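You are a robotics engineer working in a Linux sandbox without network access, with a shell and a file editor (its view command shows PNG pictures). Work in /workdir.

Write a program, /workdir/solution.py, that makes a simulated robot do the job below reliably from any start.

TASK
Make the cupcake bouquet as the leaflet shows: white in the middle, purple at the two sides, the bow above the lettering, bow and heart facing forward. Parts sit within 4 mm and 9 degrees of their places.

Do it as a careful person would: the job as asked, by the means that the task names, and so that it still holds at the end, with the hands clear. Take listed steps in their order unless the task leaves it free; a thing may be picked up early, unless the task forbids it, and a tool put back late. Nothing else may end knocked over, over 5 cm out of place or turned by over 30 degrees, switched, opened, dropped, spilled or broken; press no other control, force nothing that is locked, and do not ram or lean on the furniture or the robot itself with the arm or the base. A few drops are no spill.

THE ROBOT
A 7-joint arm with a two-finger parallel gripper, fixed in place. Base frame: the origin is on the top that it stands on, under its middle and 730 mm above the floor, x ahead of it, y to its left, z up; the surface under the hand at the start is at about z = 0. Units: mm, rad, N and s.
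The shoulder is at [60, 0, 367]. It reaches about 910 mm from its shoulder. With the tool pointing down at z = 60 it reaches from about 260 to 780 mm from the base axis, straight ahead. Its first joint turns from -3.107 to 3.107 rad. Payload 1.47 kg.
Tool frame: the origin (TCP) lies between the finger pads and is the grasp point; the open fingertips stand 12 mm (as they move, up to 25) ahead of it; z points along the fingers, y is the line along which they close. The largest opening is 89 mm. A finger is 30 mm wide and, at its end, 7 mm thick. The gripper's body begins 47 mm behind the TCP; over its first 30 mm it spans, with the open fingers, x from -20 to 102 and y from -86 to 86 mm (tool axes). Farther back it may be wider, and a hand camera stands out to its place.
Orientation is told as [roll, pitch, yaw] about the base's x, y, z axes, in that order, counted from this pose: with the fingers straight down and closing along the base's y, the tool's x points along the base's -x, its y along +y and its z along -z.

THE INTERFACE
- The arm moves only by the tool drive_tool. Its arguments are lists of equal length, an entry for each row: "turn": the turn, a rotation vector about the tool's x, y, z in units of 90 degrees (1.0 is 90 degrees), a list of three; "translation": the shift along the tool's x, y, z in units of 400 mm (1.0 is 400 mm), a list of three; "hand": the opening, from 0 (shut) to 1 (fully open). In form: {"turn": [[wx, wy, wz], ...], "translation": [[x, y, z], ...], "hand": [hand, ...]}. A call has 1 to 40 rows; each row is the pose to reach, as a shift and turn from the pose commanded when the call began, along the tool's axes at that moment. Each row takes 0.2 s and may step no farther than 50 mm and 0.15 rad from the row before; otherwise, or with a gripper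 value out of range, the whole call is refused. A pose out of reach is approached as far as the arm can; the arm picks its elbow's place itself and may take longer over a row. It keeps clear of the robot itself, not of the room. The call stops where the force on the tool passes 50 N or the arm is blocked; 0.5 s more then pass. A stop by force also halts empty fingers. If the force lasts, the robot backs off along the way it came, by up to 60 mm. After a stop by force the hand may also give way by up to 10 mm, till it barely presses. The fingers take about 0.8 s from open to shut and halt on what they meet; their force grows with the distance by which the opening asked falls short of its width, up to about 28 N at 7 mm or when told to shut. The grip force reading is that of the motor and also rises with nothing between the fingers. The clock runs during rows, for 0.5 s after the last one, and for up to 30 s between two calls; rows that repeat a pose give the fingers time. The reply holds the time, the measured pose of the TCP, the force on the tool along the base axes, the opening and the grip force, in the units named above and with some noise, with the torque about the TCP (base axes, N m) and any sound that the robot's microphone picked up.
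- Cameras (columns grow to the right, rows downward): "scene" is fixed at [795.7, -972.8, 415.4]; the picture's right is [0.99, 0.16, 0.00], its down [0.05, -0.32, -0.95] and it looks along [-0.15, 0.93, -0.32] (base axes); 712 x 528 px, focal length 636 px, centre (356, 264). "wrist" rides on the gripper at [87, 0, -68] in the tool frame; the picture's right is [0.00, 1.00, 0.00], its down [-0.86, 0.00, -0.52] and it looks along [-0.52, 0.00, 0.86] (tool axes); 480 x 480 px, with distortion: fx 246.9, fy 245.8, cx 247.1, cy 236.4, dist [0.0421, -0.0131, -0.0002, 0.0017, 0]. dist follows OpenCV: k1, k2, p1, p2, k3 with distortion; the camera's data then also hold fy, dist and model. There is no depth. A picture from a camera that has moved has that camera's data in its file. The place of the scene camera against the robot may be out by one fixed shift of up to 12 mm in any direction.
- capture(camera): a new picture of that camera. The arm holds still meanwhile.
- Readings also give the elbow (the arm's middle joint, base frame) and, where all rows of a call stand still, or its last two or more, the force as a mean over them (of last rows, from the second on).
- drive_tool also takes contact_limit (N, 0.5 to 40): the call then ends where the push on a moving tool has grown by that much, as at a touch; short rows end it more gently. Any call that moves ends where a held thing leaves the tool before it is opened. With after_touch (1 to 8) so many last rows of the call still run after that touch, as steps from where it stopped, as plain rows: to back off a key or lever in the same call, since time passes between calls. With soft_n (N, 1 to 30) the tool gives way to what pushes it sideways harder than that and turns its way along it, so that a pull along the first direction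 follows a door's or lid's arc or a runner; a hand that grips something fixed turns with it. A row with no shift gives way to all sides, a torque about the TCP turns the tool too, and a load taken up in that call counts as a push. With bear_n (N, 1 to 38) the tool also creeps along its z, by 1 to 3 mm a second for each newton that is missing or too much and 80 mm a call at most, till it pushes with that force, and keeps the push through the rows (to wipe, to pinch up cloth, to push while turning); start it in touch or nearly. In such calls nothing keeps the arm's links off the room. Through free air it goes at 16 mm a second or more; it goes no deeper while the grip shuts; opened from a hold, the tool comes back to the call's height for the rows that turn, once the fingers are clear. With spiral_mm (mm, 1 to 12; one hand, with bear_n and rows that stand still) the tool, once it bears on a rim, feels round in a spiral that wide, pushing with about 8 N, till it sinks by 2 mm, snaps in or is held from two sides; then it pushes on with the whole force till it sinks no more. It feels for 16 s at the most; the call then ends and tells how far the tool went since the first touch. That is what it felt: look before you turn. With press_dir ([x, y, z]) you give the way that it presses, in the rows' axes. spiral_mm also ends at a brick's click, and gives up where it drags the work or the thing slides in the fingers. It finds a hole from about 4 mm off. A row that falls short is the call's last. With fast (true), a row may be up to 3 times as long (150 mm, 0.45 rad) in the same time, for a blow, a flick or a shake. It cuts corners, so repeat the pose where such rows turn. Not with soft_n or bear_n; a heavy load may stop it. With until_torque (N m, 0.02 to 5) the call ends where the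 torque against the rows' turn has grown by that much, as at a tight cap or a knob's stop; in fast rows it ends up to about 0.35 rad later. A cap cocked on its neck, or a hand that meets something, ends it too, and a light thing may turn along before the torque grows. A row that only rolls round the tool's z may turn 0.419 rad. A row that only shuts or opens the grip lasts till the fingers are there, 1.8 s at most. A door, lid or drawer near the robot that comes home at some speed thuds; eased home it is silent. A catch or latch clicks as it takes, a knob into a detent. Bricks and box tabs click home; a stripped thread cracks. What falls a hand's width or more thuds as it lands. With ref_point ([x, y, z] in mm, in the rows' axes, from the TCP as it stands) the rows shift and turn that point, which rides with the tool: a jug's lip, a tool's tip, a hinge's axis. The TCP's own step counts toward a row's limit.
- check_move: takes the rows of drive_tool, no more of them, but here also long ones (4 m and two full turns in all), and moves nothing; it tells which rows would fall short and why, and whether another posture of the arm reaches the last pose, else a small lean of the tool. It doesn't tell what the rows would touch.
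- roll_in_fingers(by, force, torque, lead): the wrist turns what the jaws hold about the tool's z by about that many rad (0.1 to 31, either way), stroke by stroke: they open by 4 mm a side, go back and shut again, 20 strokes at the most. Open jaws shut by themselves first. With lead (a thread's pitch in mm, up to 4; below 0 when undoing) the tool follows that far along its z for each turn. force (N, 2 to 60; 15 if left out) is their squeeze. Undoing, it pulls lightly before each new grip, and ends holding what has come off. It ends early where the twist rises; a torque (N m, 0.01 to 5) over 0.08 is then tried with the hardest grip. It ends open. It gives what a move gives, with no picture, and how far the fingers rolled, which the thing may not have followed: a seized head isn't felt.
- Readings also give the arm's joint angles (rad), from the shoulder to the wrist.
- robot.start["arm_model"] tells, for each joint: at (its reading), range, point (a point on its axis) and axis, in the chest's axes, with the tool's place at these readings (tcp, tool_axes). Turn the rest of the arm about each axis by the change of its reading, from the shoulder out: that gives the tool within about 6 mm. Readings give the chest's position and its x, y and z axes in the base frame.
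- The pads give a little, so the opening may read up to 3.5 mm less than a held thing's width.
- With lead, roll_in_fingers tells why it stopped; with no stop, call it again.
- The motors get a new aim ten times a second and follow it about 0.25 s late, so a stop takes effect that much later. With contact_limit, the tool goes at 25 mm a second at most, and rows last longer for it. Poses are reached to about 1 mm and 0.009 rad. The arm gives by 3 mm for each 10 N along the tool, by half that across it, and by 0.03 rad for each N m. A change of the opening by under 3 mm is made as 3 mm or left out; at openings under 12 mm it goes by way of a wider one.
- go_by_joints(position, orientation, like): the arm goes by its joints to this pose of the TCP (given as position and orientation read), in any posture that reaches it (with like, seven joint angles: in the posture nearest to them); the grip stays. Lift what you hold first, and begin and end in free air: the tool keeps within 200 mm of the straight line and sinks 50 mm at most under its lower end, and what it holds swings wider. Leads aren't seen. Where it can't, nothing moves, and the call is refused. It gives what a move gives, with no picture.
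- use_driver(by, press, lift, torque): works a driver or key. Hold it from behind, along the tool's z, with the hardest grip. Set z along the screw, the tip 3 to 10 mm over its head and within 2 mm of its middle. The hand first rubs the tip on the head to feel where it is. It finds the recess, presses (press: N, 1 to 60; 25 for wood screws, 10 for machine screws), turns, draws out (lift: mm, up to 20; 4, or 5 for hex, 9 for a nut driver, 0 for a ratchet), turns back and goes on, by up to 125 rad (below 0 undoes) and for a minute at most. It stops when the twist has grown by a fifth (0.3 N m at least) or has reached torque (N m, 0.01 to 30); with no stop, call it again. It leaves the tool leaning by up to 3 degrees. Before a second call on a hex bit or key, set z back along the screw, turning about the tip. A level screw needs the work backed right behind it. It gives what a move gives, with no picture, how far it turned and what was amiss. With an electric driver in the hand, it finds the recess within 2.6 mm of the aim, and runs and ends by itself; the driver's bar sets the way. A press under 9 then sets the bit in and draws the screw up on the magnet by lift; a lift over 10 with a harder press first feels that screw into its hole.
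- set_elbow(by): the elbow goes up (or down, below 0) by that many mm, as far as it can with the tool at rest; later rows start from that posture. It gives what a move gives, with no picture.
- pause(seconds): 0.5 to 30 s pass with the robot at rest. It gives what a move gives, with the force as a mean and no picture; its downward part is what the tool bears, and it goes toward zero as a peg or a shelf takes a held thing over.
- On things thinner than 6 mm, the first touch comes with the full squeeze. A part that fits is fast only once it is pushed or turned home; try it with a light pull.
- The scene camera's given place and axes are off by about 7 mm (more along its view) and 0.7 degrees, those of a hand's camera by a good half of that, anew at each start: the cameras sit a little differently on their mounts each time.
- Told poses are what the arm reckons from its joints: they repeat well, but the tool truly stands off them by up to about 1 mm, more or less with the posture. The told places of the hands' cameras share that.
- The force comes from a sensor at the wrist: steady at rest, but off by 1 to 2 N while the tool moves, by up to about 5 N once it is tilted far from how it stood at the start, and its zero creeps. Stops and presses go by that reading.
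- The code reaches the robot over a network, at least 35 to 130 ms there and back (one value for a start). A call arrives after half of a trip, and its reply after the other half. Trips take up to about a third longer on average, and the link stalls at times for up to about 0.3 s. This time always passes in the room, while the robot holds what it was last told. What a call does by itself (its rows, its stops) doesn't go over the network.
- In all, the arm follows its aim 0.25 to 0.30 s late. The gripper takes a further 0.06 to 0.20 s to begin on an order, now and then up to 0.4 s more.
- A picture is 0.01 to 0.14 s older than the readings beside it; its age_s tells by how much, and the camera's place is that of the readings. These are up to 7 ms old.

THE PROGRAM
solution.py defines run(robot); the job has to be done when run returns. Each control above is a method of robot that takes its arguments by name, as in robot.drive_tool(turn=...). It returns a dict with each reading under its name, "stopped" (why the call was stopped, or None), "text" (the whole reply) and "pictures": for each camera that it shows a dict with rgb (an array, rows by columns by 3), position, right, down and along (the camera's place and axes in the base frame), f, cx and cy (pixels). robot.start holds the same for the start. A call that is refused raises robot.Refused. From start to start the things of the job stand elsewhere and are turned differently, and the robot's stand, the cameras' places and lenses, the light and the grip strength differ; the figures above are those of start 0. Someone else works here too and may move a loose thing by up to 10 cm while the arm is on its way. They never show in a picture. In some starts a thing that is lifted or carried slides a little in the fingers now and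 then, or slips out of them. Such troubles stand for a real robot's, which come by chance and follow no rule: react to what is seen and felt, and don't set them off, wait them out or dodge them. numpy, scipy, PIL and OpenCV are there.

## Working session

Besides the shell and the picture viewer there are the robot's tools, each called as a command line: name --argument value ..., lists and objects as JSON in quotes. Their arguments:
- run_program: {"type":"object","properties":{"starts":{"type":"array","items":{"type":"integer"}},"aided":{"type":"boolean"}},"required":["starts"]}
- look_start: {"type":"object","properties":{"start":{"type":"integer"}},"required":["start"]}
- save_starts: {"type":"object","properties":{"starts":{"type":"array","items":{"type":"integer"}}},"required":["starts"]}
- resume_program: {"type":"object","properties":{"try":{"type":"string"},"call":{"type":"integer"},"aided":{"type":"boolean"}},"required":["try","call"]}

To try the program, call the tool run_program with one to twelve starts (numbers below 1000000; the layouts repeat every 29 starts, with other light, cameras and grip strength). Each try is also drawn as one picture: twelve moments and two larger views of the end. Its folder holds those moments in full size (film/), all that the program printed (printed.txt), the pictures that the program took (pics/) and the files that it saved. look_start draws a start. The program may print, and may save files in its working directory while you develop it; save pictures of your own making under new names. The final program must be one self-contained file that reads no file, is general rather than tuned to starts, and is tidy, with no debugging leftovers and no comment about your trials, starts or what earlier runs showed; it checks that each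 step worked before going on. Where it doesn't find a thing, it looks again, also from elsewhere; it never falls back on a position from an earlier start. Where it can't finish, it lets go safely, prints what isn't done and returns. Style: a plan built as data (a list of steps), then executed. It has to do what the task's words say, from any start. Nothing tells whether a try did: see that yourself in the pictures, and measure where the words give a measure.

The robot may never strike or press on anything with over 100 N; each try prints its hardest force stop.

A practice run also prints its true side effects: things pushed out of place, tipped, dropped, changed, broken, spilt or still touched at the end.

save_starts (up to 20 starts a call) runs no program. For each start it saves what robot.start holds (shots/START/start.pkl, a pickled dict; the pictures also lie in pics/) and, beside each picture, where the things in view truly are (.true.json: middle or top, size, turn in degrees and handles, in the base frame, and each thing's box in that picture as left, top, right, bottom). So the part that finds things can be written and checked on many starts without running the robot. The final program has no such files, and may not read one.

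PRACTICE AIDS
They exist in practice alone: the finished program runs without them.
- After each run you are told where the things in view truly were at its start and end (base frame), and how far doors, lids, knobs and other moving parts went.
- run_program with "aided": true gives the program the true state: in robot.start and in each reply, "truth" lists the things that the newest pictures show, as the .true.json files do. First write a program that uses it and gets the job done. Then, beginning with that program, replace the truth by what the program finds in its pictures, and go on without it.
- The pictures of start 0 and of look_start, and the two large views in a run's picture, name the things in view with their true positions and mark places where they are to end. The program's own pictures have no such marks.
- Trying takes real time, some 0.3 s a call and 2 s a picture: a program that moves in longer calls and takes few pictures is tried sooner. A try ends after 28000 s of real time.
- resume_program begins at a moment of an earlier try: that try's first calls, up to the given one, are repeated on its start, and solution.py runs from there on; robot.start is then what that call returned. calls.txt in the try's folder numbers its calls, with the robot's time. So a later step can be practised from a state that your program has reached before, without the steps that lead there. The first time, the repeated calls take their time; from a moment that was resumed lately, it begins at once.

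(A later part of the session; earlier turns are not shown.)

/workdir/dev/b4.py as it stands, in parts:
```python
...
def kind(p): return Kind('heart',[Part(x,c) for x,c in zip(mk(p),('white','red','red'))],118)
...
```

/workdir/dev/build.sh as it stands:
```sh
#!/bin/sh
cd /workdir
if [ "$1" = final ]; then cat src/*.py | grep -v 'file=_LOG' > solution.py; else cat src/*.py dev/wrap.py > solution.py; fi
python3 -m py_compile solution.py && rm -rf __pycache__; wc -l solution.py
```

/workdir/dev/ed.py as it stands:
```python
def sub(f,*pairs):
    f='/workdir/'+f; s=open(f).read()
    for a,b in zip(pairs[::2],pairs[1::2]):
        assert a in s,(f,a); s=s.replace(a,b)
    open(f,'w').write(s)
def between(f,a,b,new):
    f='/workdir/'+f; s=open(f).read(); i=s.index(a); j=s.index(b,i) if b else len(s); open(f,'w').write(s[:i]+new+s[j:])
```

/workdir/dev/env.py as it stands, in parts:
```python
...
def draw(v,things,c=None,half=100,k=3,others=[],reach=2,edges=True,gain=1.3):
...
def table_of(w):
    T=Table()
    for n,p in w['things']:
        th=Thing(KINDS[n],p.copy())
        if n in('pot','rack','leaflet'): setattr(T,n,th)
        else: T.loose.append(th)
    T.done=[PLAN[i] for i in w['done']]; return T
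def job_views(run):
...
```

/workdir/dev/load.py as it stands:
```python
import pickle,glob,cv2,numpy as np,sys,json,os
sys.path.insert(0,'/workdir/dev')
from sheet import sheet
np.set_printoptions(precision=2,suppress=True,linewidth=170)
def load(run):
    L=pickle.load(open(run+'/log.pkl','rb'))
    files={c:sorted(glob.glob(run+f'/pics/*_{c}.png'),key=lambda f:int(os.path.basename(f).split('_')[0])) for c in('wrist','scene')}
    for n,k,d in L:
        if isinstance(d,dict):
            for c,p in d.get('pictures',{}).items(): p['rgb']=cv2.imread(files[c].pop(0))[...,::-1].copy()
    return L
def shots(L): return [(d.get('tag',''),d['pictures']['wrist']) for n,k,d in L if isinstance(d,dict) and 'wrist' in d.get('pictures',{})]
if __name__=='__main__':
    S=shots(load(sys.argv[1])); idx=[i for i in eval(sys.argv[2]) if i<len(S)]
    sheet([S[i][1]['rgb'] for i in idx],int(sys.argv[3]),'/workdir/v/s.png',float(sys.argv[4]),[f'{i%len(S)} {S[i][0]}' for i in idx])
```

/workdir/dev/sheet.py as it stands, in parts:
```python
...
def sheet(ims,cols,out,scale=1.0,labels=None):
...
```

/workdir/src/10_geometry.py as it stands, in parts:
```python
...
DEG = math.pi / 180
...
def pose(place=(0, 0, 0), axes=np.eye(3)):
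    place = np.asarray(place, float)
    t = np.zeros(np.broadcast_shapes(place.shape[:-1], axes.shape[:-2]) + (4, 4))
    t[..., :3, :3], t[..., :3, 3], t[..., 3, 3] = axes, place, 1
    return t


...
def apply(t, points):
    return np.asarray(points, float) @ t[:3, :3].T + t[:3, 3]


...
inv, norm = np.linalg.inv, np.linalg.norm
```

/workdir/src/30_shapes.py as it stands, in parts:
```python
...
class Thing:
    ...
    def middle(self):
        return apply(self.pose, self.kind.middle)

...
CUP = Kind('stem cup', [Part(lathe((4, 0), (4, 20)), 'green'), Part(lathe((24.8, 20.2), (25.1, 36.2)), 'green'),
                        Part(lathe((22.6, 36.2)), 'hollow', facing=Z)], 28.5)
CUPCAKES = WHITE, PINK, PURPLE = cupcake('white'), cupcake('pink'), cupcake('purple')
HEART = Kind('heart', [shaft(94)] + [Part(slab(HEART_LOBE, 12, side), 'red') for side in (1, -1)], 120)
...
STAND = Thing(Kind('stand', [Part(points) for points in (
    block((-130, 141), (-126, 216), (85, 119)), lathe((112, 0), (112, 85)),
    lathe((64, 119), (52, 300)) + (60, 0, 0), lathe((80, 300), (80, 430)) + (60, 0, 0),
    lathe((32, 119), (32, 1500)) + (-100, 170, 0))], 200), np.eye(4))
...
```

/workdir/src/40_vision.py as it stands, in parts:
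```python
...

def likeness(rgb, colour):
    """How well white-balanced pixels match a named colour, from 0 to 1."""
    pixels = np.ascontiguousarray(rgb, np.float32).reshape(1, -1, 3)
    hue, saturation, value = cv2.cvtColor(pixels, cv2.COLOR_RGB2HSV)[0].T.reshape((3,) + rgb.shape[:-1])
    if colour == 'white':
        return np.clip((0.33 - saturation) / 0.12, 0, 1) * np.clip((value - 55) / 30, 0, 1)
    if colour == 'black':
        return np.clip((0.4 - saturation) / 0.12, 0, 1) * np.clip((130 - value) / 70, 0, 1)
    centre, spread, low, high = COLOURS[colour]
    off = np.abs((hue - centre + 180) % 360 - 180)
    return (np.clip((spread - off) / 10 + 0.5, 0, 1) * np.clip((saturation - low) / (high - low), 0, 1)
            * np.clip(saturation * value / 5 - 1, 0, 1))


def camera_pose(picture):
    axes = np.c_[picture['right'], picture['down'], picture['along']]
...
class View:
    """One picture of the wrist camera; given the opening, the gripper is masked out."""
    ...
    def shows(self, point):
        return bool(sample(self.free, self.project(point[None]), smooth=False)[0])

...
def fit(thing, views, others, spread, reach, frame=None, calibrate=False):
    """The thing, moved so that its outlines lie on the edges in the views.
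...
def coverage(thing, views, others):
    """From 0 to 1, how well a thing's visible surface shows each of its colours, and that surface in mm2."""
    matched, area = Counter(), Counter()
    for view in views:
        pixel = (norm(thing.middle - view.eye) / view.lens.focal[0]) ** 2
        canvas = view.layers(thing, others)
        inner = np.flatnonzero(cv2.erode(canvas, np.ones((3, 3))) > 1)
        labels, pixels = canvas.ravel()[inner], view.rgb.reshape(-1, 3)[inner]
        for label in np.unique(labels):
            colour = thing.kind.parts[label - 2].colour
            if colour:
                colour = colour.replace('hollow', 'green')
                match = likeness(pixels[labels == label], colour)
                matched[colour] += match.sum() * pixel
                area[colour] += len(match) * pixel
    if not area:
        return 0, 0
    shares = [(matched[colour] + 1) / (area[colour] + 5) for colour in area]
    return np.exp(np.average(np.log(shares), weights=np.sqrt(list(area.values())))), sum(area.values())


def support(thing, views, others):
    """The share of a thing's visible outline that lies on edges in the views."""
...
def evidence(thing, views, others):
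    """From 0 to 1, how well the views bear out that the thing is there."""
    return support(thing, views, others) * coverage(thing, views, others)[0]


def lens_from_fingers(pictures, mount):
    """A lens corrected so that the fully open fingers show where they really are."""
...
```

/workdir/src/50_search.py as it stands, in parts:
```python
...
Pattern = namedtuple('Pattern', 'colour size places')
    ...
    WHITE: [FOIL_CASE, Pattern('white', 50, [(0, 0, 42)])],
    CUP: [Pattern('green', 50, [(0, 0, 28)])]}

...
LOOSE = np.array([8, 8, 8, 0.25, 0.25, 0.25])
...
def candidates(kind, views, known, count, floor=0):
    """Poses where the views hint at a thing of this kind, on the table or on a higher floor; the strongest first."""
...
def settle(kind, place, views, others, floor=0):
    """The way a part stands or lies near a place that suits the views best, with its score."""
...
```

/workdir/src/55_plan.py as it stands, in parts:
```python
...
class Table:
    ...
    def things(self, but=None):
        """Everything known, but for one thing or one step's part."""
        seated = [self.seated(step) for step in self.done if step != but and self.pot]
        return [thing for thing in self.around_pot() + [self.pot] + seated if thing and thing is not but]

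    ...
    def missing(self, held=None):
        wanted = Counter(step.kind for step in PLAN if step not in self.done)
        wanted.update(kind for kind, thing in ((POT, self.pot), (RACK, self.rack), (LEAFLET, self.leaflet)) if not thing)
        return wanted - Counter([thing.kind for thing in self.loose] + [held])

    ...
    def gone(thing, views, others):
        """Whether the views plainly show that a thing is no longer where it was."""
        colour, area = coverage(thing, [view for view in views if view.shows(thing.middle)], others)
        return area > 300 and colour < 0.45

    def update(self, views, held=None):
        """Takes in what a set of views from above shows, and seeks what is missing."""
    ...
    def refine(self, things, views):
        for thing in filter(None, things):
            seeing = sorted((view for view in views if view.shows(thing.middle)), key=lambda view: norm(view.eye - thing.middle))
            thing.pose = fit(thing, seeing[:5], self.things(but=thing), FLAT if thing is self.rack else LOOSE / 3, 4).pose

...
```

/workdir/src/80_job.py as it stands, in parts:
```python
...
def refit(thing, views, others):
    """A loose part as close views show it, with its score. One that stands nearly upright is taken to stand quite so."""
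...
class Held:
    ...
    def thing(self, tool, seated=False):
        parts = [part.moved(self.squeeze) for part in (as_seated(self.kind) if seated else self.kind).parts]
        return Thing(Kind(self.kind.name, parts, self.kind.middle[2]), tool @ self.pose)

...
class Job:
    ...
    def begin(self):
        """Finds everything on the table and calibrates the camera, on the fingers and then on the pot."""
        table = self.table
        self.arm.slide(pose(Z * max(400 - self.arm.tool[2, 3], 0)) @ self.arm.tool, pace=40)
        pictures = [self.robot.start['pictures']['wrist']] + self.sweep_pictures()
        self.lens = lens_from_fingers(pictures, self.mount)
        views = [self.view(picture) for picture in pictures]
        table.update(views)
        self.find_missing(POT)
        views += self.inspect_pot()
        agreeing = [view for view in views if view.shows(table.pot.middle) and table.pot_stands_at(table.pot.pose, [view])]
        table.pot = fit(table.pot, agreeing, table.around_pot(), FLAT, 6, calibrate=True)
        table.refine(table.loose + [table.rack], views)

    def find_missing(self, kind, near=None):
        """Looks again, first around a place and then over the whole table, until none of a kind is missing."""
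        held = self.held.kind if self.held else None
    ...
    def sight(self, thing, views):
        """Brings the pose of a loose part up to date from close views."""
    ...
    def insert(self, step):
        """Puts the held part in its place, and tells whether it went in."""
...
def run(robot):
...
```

View /workdir/v/s.png

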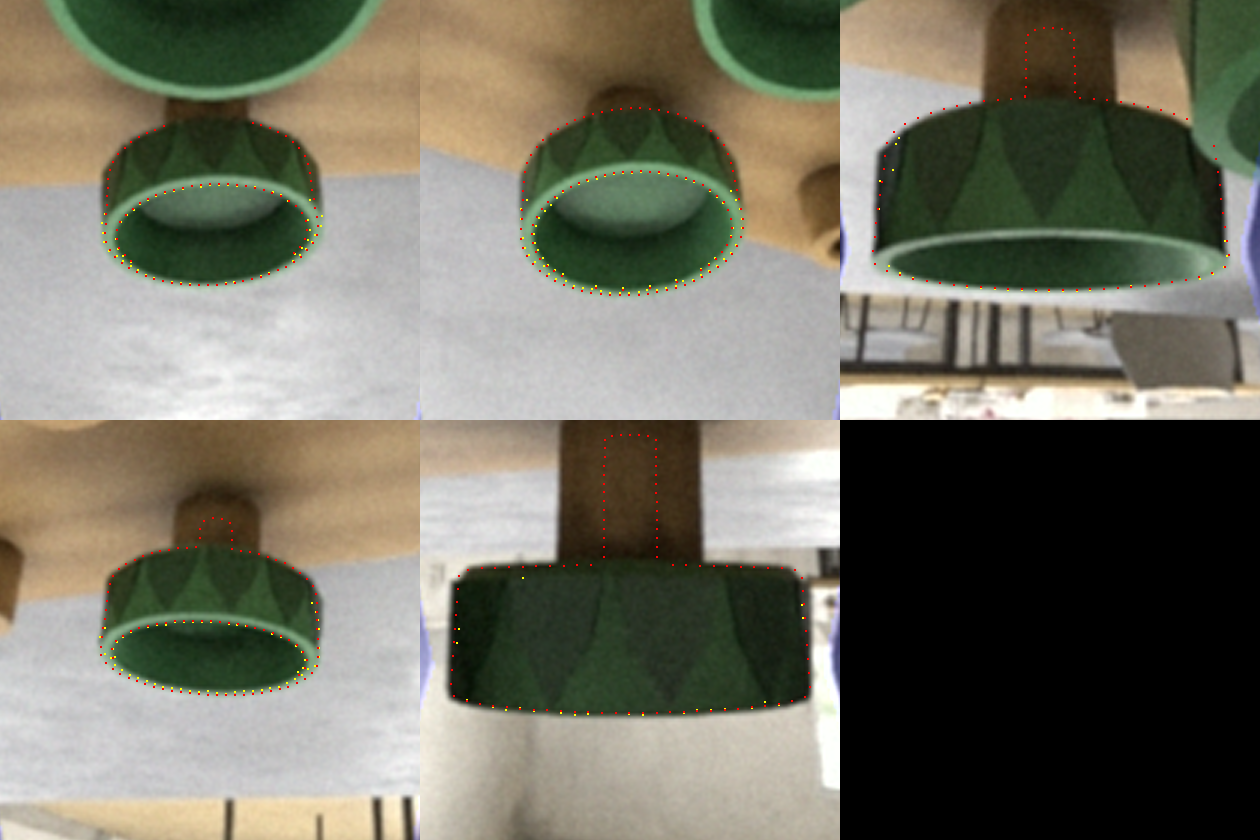

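```bash
cd /workdir && cat dev/f2.py; cat > dev/r1.py <<'E'
from env import *
from multiprocessing import Pool
# regression of sight() on upright cups: error against truth and score; false 'gone' of neighbours
def one(run):
    G=job_views(run); out=[]; gone=[]; prev=None
    for i,t in G.all.items():
        if t.endswith('take/approach'):
            prev=i; v=G(i); T=table_of(v.world); aim=apply(v.tool,Z*75)
            for o in T.loose+[T.rack]:
                if o and norm(o.middle-aim)<130+o.kind.radius and v.shows(o.middle):
                    c,a=coverage(o,[v],T.things(but=o))
                    if a>200 and c<.55: gone.append((run[5:],i,o.kind.name,round(c,2),round(a),min([round(norm((np.array(t['centre'])-o.middle)[:2])) for t in v.truth if o.kind.name.split()[0] in t['name']]+[999])))
        if t.endswith('close_on'):
            V=[G(prev),G(i)]; T=table_of(V[0].world); th=min(T.loose,key=lambda t:norm(t.middle-V[1].tool[:3,3]))
            if th.kind is not CUP or th.tilt>12*DEG: continue
            tr=sorted([np.array(t['centre']) for t in V[1].truth if 'stem' in t['name']],key=lambda c:norm(c-th.middle))
            if not tr or norm((tr[0]-th.middle)[:2])>12: continue
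            o=T.things(but=th); a,sa=refit(th,V[:1],o); b,sb=refit(a,V,o)
            out.append((run[5:],i,round(sa,2),round(sb,2),round(coverage(b,V[1:],o)[0],2),round(norm((tr[0]-a.middle)[:2]),1),round(norm((tr[0]-b.middle)[:2]),1)))
    return out,gone
if __name__=='__main__':
    Q=Pool(2).map(one,sorted(glob.glob('runs/044*')+glob.glob('runs/03[567]*'))); R=sum([q[0] for q in Q],[]); A=np.array([r[2:] for r in R]); print(len(R))
    print(np.percentile(A,[0,2,10,50,90,98,100],axis=0).T.round(2))
    for r in R:
        if min(r[2:4])<.42 or r[4]<.55 or r[6]>2: print(*r)
    for g in sum([q[1] for q in Q],[]): print('gone?',*g)
E
time python3 dev/r1.py
```

```text
from env import *
# f2.py RUN "[calls]" : offline update from these views
G=job_views('runs/'+sys.argv[1]); ims=[]
for calls in eval(sys.argv[2]):
    V=[G(i) for i in calls if i in G.all]; T=table_of(V[-1].world); T.ground=[0]; t0=time.time(); T.update(V)
    print(round(time.time()-t0,1),[(t.kind.name,t.middle.round(),round(t.tilt/DEG),round(evidence(t,V,T.things(but=t)),2),round(support(t,V,T.things(but=t)),2)) for t in T.loose],[k.name for k in T.missing()])
    for k in T.missing():
        for at in candidates(k,V,T.things(),2):
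            t,s=settle(k,at[:3,3],V,T.things()); print('  ',k.name,at[:3,3],t and (t.middle.round(),round(t.tilt/DEG),round(support(t,V,T.things()),2)),round(s,2))
            if t and s>.1: T.loose.append(t)
    for t in T.loose:
        if t.tilt>.2: ims+=[draw(v,[t],half=80,k=2,others=T.things(but=t),gain=1) for v in [v for v in V if v.shows(t.middle)][:3]]
sheet(ims[:12],4,'v/s.png',1,['']*len(ims))
176
[[0.37 0.5  0.66 0.78 0.94 0.94 0.97]
 [0.19 0.4  0.6  0.75 0.9  0.92 0.94]
 [0.26 0.57 0.76 0.88 0.97 0.99 1.  ]
 [0.   0.15 0.3  0.9  1.9  3.5  7.3 ]
 [0.1  0.2  0.3  0.9  1.7  2.3  3.1 ]]
035_start18 129 0.89 0.88 0.95 3.5 3.1
036_start15 154 0.48 0.32 0.55 3.5 1.5
036_start21 132 0.78 0.57 0.76 2.3 2.2
037_start24 176 0.89 0.83 0.95 2.9 2.3
037_start26 128 0.65 0.46 0.79 0.2 2.1
037_start27 88 0.74 0.68 0.88 2.2 2.2
037_start6 153 0.65 0.57 0.77 2.5 2.1
037_start7 85 0.92 0.66 0.89 3.1 3.0
037_start7 152 0.83 0.71 0.89 2.9 2.3
044_start30 139 0.44 0.23 0.27 2.9 0.7
044_start30 199 0.37 0.19 0.26 7.3 2.3
044_start32 192 0.45 0.36 0.52 5.0 2.2
gone? 035_start10 80 stem cup 0.26 2033 69
gone? 035_start10 83 stem cup 0.13 2032 71
gone? 035_start14 203 purple cupcake 0.5 1942 0
gone? 036_start15 360 rack 0.53 18614 999
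gone? 036_start17 299 pink cupcake 0.0 1849 53
gone? 036_start21 129 stem cup 0.5 2230 10
gone? 036_start22 83 stem cup 0.53 922 0
gone? 037_start21 128 stem cup 0.5 2221 10
gone? 044_start30 127 stem cup 0.5 1698 1
gone? 044_start30 196 stem cup 0.43 1311 0
gone? 044_start32 76 rack 0.43 15130 999
gone? 044_start40 133 stem cup 0.33 719 7
gone? 044_start40 133 rack 0.51 19723 999
gone? 044_start40 236 purple cupcake 0.54 1765 2
gone? 044_start43 35 stem cup 0.0 1978 88
gone? 044_start43 216 purple cupcake 0.52 1932 1
gone? 044_start49 153 bow 0.38 958 3
gone? 044_start49 291 purple cupcake 0.07 1972 11
gone? 044_start49 372 pink cupcake 0.49 1868 1
real	1m18.054s
user	2m21.294s
sys	0m2.465s
```

```bash
cd /workdir && cp src/40_vision.py /tmp/40.bak && python3 - <<'E'
import sys; sys.path.insert(0,'dev')
from ed import *
sub('src/40_vision.py','''    off = np.abs((hue - centre + 180) % 360 - 180)
    return (np.clip((spread - off) / 10 + 0.5, 0, 1) * np.clip((saturation - low) / (high - low), 0, 1)
            * np.clip(saturation * value / 5 - 1, 0, 1))
''','''    off = np.abs((hue - centre + 180) % 360 - 180)
    match = ramp(off, spread + 5, spread - 5) * ramp(saturation, low, high) * ramp(saturation * value, 5, 10)
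    if colour == 'green':  # against the light, the leaves on a cup look almost black
        return np.maximum(match, 0.8 * ramp(value, 70, 55) * ramp(off, 90, 60) * ramp(saturation, 0.03, 0.08))
    return match
''','''        return np.clip((0.33 - saturation) / 0.12, 0, 1) * np.clip((value - 55) / 30, 0, 1)''','''        return ramp(saturation, 0.33, 0.21) * ramp(value, 55, 85)''',
'''        return np.clip((0.4 - saturation) / 0.12, 0, 1) * np.clip((130 - value) / 70, 0, 1)''','''        return ramp(saturation, 0.4, 0.28) * ramp(value, 130, 60)''',
'''def likeness(rgb, colour):''','''def ramp(x, zero, one):
    return np.clip((x - zero) / (one - zero), 0, 1)


def likeness(rgb, colour):''')
sub('src/50_search.py',"CUP: [Pattern('green', 50","CUP: [Pattern('leaf', 50")
E
python3 dev/r1.py
```

```text
176
[[0.59 0.65 0.79 0.86 0.94 0.94 0.97]
 [0.45 0.54 0.74 0.84 0.9  0.93 0.94]
 [0.64 0.77 0.84 0.92 0.98 0.99 1.  ]
 [0.   0.15 0.4  0.9  1.8  3.15 4.8 ]
 [0.2  0.2  0.3  0.9  1.6  2.45 3.2 ]]
035_start18 129 0.88 0.89 0.96 3.4 3.2
036_start21 132 0.81 0.7 0.87 2.1 2.3
037_start24 176 0.89 0.82 0.95 3.0 2.5
037_start26 128 0.67 0.48 0.8 0.6 2.7
037_start7 85 0.93 0.67 0.92 3.1 3.0
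037_start7 152 0.83 0.71 0.91 2.9 2.3
044_start32 192 0.59 0.56 0.68 3.6 2.4
gone? 035_start10 80 stem cup 0.26 2033 69
gone? 035_start10 83 stem cup 0.15 2032 71
gone? 035_start14 203 purple cupcake 0.5 1942 0
gone? 036_start15 360 rack 0.53 18614 999
gone? 036_start17 299 pink cupcake 0.0 1849 53
gone? 044_start32 76 rack 0.43 15130 999
gone? 044_start40 133 stem cup 0.53 719 7
gone? 044_start40 133 rack 0.51 19723 999
gone? 044_start40 236 purple cupcake 0.54 1765 2
gone? 044_start43 35 stem cup 0.0 1978 88
gone? 044_start43 216 purple cupcake 0.52 1932 1
gone? 044_start49 153 bow 0.38 958 3
gone? 044_start49 291 purple cupcake 0.07 1972 11
gone? 044_start49 372 pink cupcake 0.49 1868 1
```

```bash
cd /workdir && cat > dev/r2.py <<'E'
from env import *
from multiprocessing import Pool
# regression of the first sweep
def one(run):
    G=job_views(run); calls=[i for i,t in G.all.items() if i==0 or t.endswith('begin/sweep_pictures')]
    pics=[G(i).pic for i in calls]; lens=lens_from_fingers(pics,G.lens.mount); V=[View(p,lens,88.7) for p in pics]
    truth=sum([G(i).truth for i in calls],[]); T=Table(); t0=time.process_time(); T.update(V); out=[]
    for t in T.loose:
        d=min([norm((np.array(r['centre'])-t.middle)[:2]) for r in truth if t.kind.name.split()[0] in r['name']]+[999])
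        sc=evidence(t,sorted([v for v in V if v.shows(t.middle)],key=lambda v:norm(v.eye-t.middle))[:4],T.things(but=t))
        if d>14 and t.kind is not HEART and truth or sc<.42: out.append((t.kind.name,t.middle.round().tolist(),round(t.tilt/DEG),round(d),round(sc,2)))
    return run[5:],round(time.process_time()-t0),[k.name for k in T.missing().elements()],out
if __name__=='__main__':
    runs=sorted(sum([glob.glob('runs/'+a+'*') for a in sys.argv[1:]],[]))
    R=Pool(2).map(one,runs); print(len(R),np.mean([r[1] for r in R]))
    for r in R:
        if r[2] or r[3]: print(*r)
E
time python3 dev/r2.py 034 035 036 037 044
```

```text
33 28.0
035_start28 16 [] [('purple cupcake', [441.0, 45.0, 28.0], 3, 2, np.float64(0.4))]
036_start15 23 [] [('purple cupcake', [275.0, -156.0, 35.0], 1, 1, np.float64(0.36))]
036_start19 22 ['purple cupcake'] []
036_start22 19 ['purple cupcake'] []
037_start26 33 [] [('pink cupcake', [386.0, -138.0, 32.0], 3, 1, np.float64(0.41))]
037_start5 59 [] [('heart', [789.0, -254.0, 129.0], 1, 999, np.float64(0.42)), ('bow', [713.0, -254.0, 82.0], 2, 3, np.float64(0.39))]
044_start30 42 ['purple cupcake'] []
044_start32 29 ['purple cupcake'] []
044_start40 19 [] [('pink cupcake', [416.0, -242.0, 29.0], 6, 2, np.float64(0.41))]
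044_start42 28 [] [('purple cupcake', [147.0, -358.0, 36.0], 8, 2, np.float64(0.4)), ('pink cupcake', [327.0, -107.0, 32.0], 1, 2, np.float64(0.41))]
044_start43 40 [] [('heart', [802.0, 246.0, 129.0], 3, 999, np.float64(0.4)), ('bow', [769.0, 172.0, 93.0], 1, 4, np.float64(0.4))]
044_start49 22 ['purple cupcake', 'white cupcake'] []
real	8m54.495s
user	16m52.858s
sys	0m2.131s
```

```bash
cd /workdir && cat > dev/r3.py <<'E'
from env import *
from multiprocessing import Pool
def one(run):
    G=job_views('runs/'+run); calls=[i for i,t in G.all.items() if i==0 or t.endswith('begin/sweep_pictures')]
    pics=[G(i).pic for i in calls]; lens=lens_from_fingers(pics,G.lens.mount); V=[View(p,lens,88.7) for p in pics]
    truth=sum([G(i).truth for i in G.all if i<200],[]); w=G(min(i for i in G.all if i>max(calls))).world; T=table_of(w); ims=[]; seen=[]
    for r in truth:
        c=np.array(r['centre'])
        if 'cupcake' in r['name'] and c[2]<40 and all(norm((c-m)[:2])>20 for m in [t.middle for t in T.loose]+seen):
            k=[K for K in CUPCAKES if K.name.split()[0] in r['name']]
            if not k: continue
            seen.append(c); th=Thing(k[0],pose(c-24*Z)); S=sorted([v for v in V if v.shows(th.middle)],key=lambda v:norm(v.eye-th.middle))[:4]; o=T.things()
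            f=fit(th,S,o,LOOSE,10); cs=[int(norm((a[:3,3]-c)[:2])) for a in candidates(k[0],V,o,6)]
            print(run,r['name'],c.round(),len(S),'fit',(f.middle-th.middle).round(),round(f.tilt/DEG),[(round(float(support(f,[v],o)),2),round(float(coverage(f,[v],o)[0]),2)) for v in S],cs)
            ims+=([draw(v,[f],half=35,k=4,others=o,gain=1) for v in S]+[np.zeros((280,280,3),np.uint8)]*4)[:4]
    return ims
if __name__=='__main__':
    ims=sum(Pool(2).map(one,sys.argv[1:]),[]); sheet(ims,4,'v/s.png',1,['']*len(ims))
E
python3 dev/r3.py 036_start19 036_start22 044_start30 044_start32 044_start49
```

```text
036_start22 purple rose cupcake [ 394. -193.   24.] 4 fit [ 2. -1. -2.] 11 [(0.53, 0.68), (0.6, 0.25), (0.51, 0.24), (0.59, 0.45)] [2, 1004, 718, 814, 624, 1026, 598]
044_start32 purple rose cupcake [372. 144.  27.] 4 fit [ 1.  1. -3.] 4 [(0.59, 0.72), (0.72, 0.93), (0.56, 0.22), (0.76, 0.88)] [3, 959, 1031, 1080, 760, 7, 631]multiprocessing.pool.RemoteTraceback: 
"""
Traceback (most recent call last):
  File "/workdir/dev/r3.py", line 15, in one
    ims+=([draw(v,[f],half=35,k=4,others=o,gain=1) for v in S]+[np.zeros((280,280,3),np.uint8)]*4)[:4]
           ~~~~^^^^^^^^^^^^^^^^^^^^^^^^^^^^^^^^^^^
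  File "/workdir/dev/env.py", line 21, in draw
    im=cv2.warpAffine(v.pic['rgb']/v.lens.cast*gain+(v.free==0)[...,None]*np.array([0,0,50]),M,(int(2*half*k),)*2,flags=cv2.INTER_CUBIC); im=np.clip(im,0,255).astype(np.uint8)
                      ^^^^^
AttributeError: 'View' object has no attribute 'pic'
"""

The above exception was the direct cause of the following exception:

Traceback (most recent call last):
  File "/workdir/dev/r3.py", line 18, in <module>
    ims=sum(Pool(2).map(one,sys.argv[1:]),[]); sheet(ims,4,'v/s.png',1,['']*len(ims))
            ~~~~~~~~~~~^^^^^^^^^^^^^^^^^^
AttributeError: 'View' object has no attribute 'pic'
```

View /workdir/v/s.png

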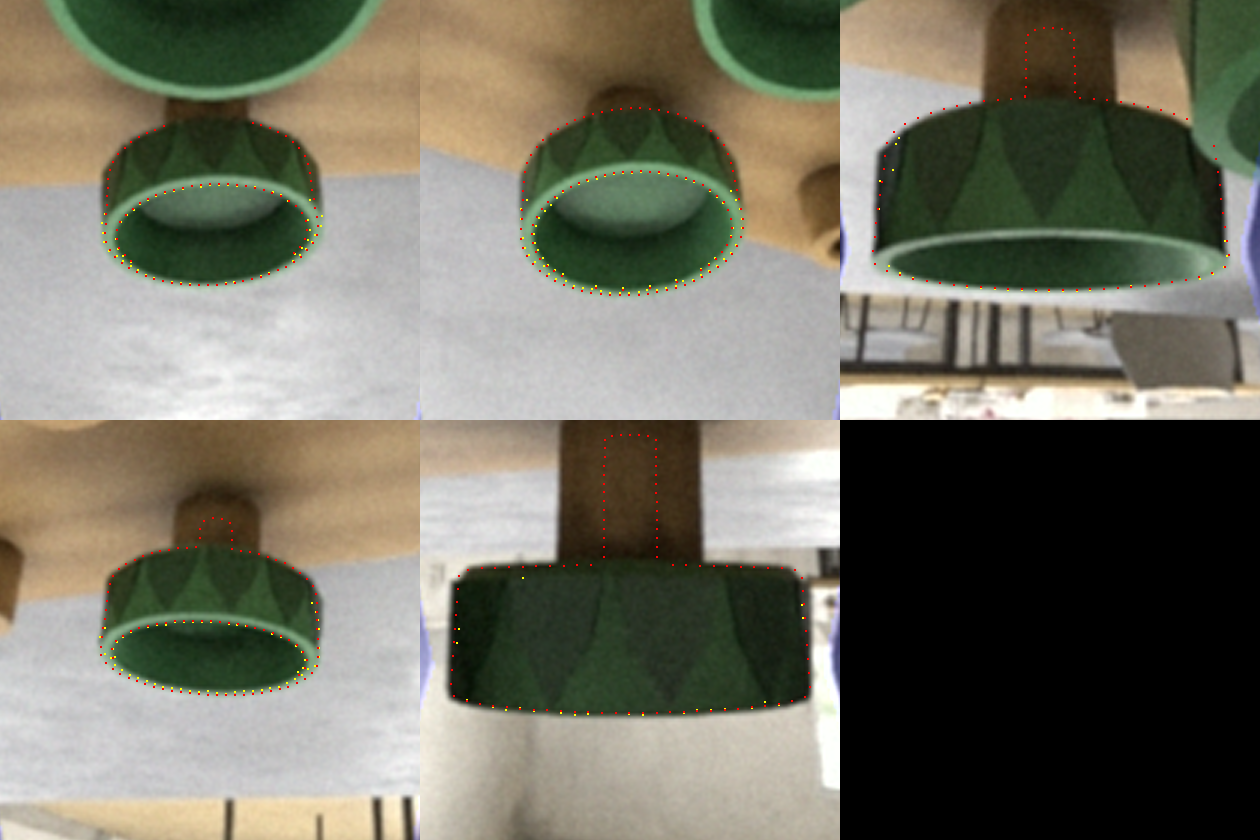

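```bash
cd /workdir && sed -i 's/V=\[View(p,lens,88.7) for p in pics\]$/V=[View(p,lens,88.7) for p in pics]; [setattr(v,"pic",p) for v,p in zip(V,pics)]/' dev/r3.py && sed -i 's/half=35,k=4/half=35,k=3/; s/280,280,3/210,210,3/' dev/r3.py && python3 dev/r3.py 036_start19 036_start22 044_start30 044_start32 044_start49 2>&1 | tail -8
```

```text
036_start22 purple rose cupcake [ 394. -193.   24.] 4 fit [ 2. -1. -2.] 11 [(0.53, 0.68), (0.6, 0.25), (0.51, 0.24), (0.59, 0.45)] [2, 1004, 718, 814, 624, 1026, 598]
044_start32 purple rose cupcake [372. 144.  27.] 4 fit [ 1.  1. -3.] 4 [(0.59, 0.72), (0.72, 0.93), (0.56, 0.22), (0.76, 0.88)] [3, 959, 1031, 1080, 760, 7, 631]
```

View /workdir/v/s.png

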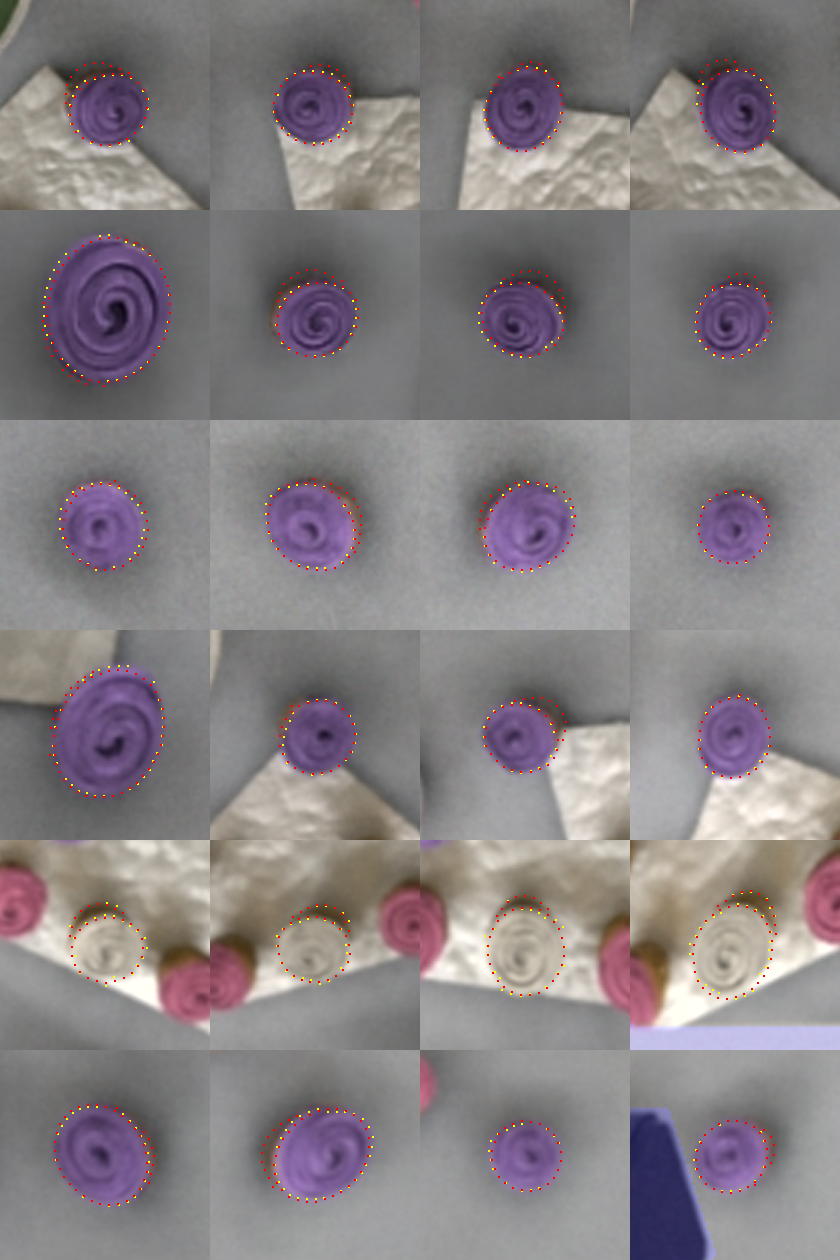

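```bash
cd /workdir && for r in 036_start19 044_start30 044_start49 044_start32; do grep -m1 -A1 " update " runs/$r/dev.txt | tail -1 | grep -o "<purple[^>]*>\|<white[^>]*>\|MISSING.*" | tr '\n' ' '; echo; done; grep -l MISSING runs/03[4-7]*/dev.txt runs/044*/dev.txt | wc -l
```

```text
<purple cupcake [ 198.5 -254.6   32.6] t3.2> <white cupcake [ 218.6 -129.3   34.1] t1.5> MISSING ['purple cupcake'] 
<purple cupcake [ 160.9 -312.4   33.3] t3.3> <white cupcake [ 136.7 -182.7   33.4] t3.7> MISSING ['purple cupcake'] 
<purple cupcake [ 206.7 -331.6   28.1] t2.6> MISSING ['purple cupcake', 'white cupcake'] 
<purple cupcake [339.4 -55.4  29.7] t2.3> <white cupcake [243.9  52.   30.5] t2.3> MISSING ['purple cupcake'] 
6
```

```bash
cd /workdir && python3 - <<'E'
import sys; sys.path.insert(0,'dev')
from ed import *
sub('src/40_vision.py','''    shares = [(matched[colour] + 1) / (area[colour] + 5) for colour in area]
''','''    if thing.kind.name in (PINK.name, PURPLE.name):
        matched['golden'] = max(matched['golden'], area['golden'] / 4)  # foil may mirror the grey table instead
    shares = [(matched[colour] + 1) / (area[colour] + 5) for colour in area]
''')
sub('src/80_job.py','''        table.refine(table.loose + [table.rack], views)
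''','''        table.refine(table.loose + [table.rack], views)
        for kind in list(table.missing())[:1]:
            self.find_missing(kind)
''')
E
time python3 dev/r2.py 035 036 044
```

```text
21 26.571428571428573
044_start42 32 ['purple cupcake'] [('pink cupcake', [327.0, -107.0, 32.0], 3, 1, np.float64(0.4))]
044_start43 42 [] [('heart', [802.0, 246.0, 129.0], 3, 999, np.float64(0.4)), ('bow', [769.0, 172.0, 93.0], 1, 4, np.float64(0.4))]
044_start49 30 ['white cupcake'] []
real	5m35.868s
user	10m0.597s
sys	0m1.216s
```

```bash
cd /workdir && cat > dev/r4.py <<'E'
from env import *
ims=[]
for run,K,c in [('044_start42',PURPLE,(147,-358)),('044_start42',PINK,(327,-107))]:
    G=job_views('runs/'+run); calls=[i for i,t in G.all.items() if i==0 or t.endswith('begin/sweep_pictures')]
    pics=[G(i).pic for i in calls]; lens=lens_from_fingers(pics,G.lens.mount); V=[View(p,lens,88.7) for p in pics]; [setattr(v,"pic",p) for v,p in zip(V,pics)]
    print((lens.error-G.lens.error).round(4))
    T=table_of(G(min(i for i in G.all if i>max(calls))).world); th=min(T.loose,key=lambda t:norm(t.middle[:2]-c)); o=T.things(but=th)
    f,sc=settle(K,np.r_[c,0],V,[STAND]); S=sorted([v for v in V if v.shows(th.middle)],key=lambda v:norm(v.eye-th.middle))[:4]
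    print(f.middle.round(),round(f.tilt/DEG),sc,[(round(float(support(f,[v],o)),2),round(float(coverage(f,[v],o)[0]),2)) for v in S])
    ims+=[draw(v,[f],half=35,k=3,others=o,gain=1) for v in S]
sheet(ims,4,'v/s.png',1,['']*len(ims))
E
python3 dev/r4.py
```

```text
[-0.49 -0.83 -0.01 -0.01  0.   -0.    0.    0.38 -0.53]
[ 150. -359.   33.] 12 0.3549335364811265 [(0.57, 0.83), (0.42, 0.61), (0.54, 0.68), (0.35, 0.68)]
[-0.49 -0.83 -0.01 -0.01  0.   -0.    0.    0.38 -0.53]
[ 327. -107.   32.] 2 0.3890695924904565 [(0.4, 0.75), (0.58, 0.72), (0.65, 0.63), (0.53, 0.74)]
```

View /workdir/v/s.png

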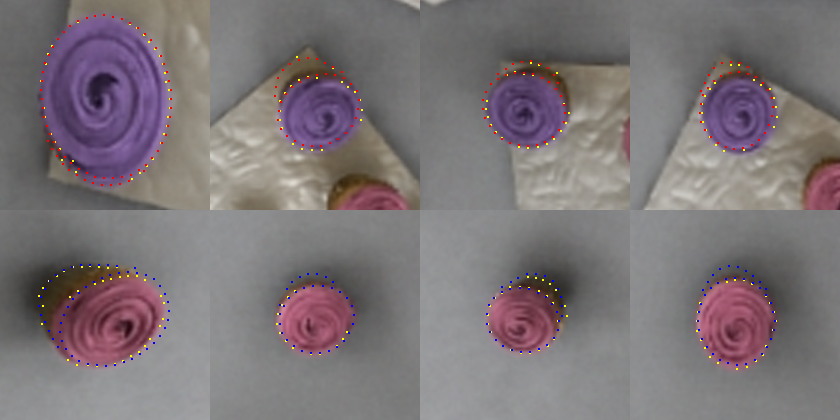

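```bash
cd /workdir && python3 - <<'E'
import sys; sys.path.insert(0,'dev')
from ed import *
sub('src/80_job.py','for kind in list(table.missing())[:1]:','for kind in table.missing():')
E
dev/build.sh && python3 -c "import ast;ast.parse(open('solution.py').read())"
```

```text
1929 solution.py
```

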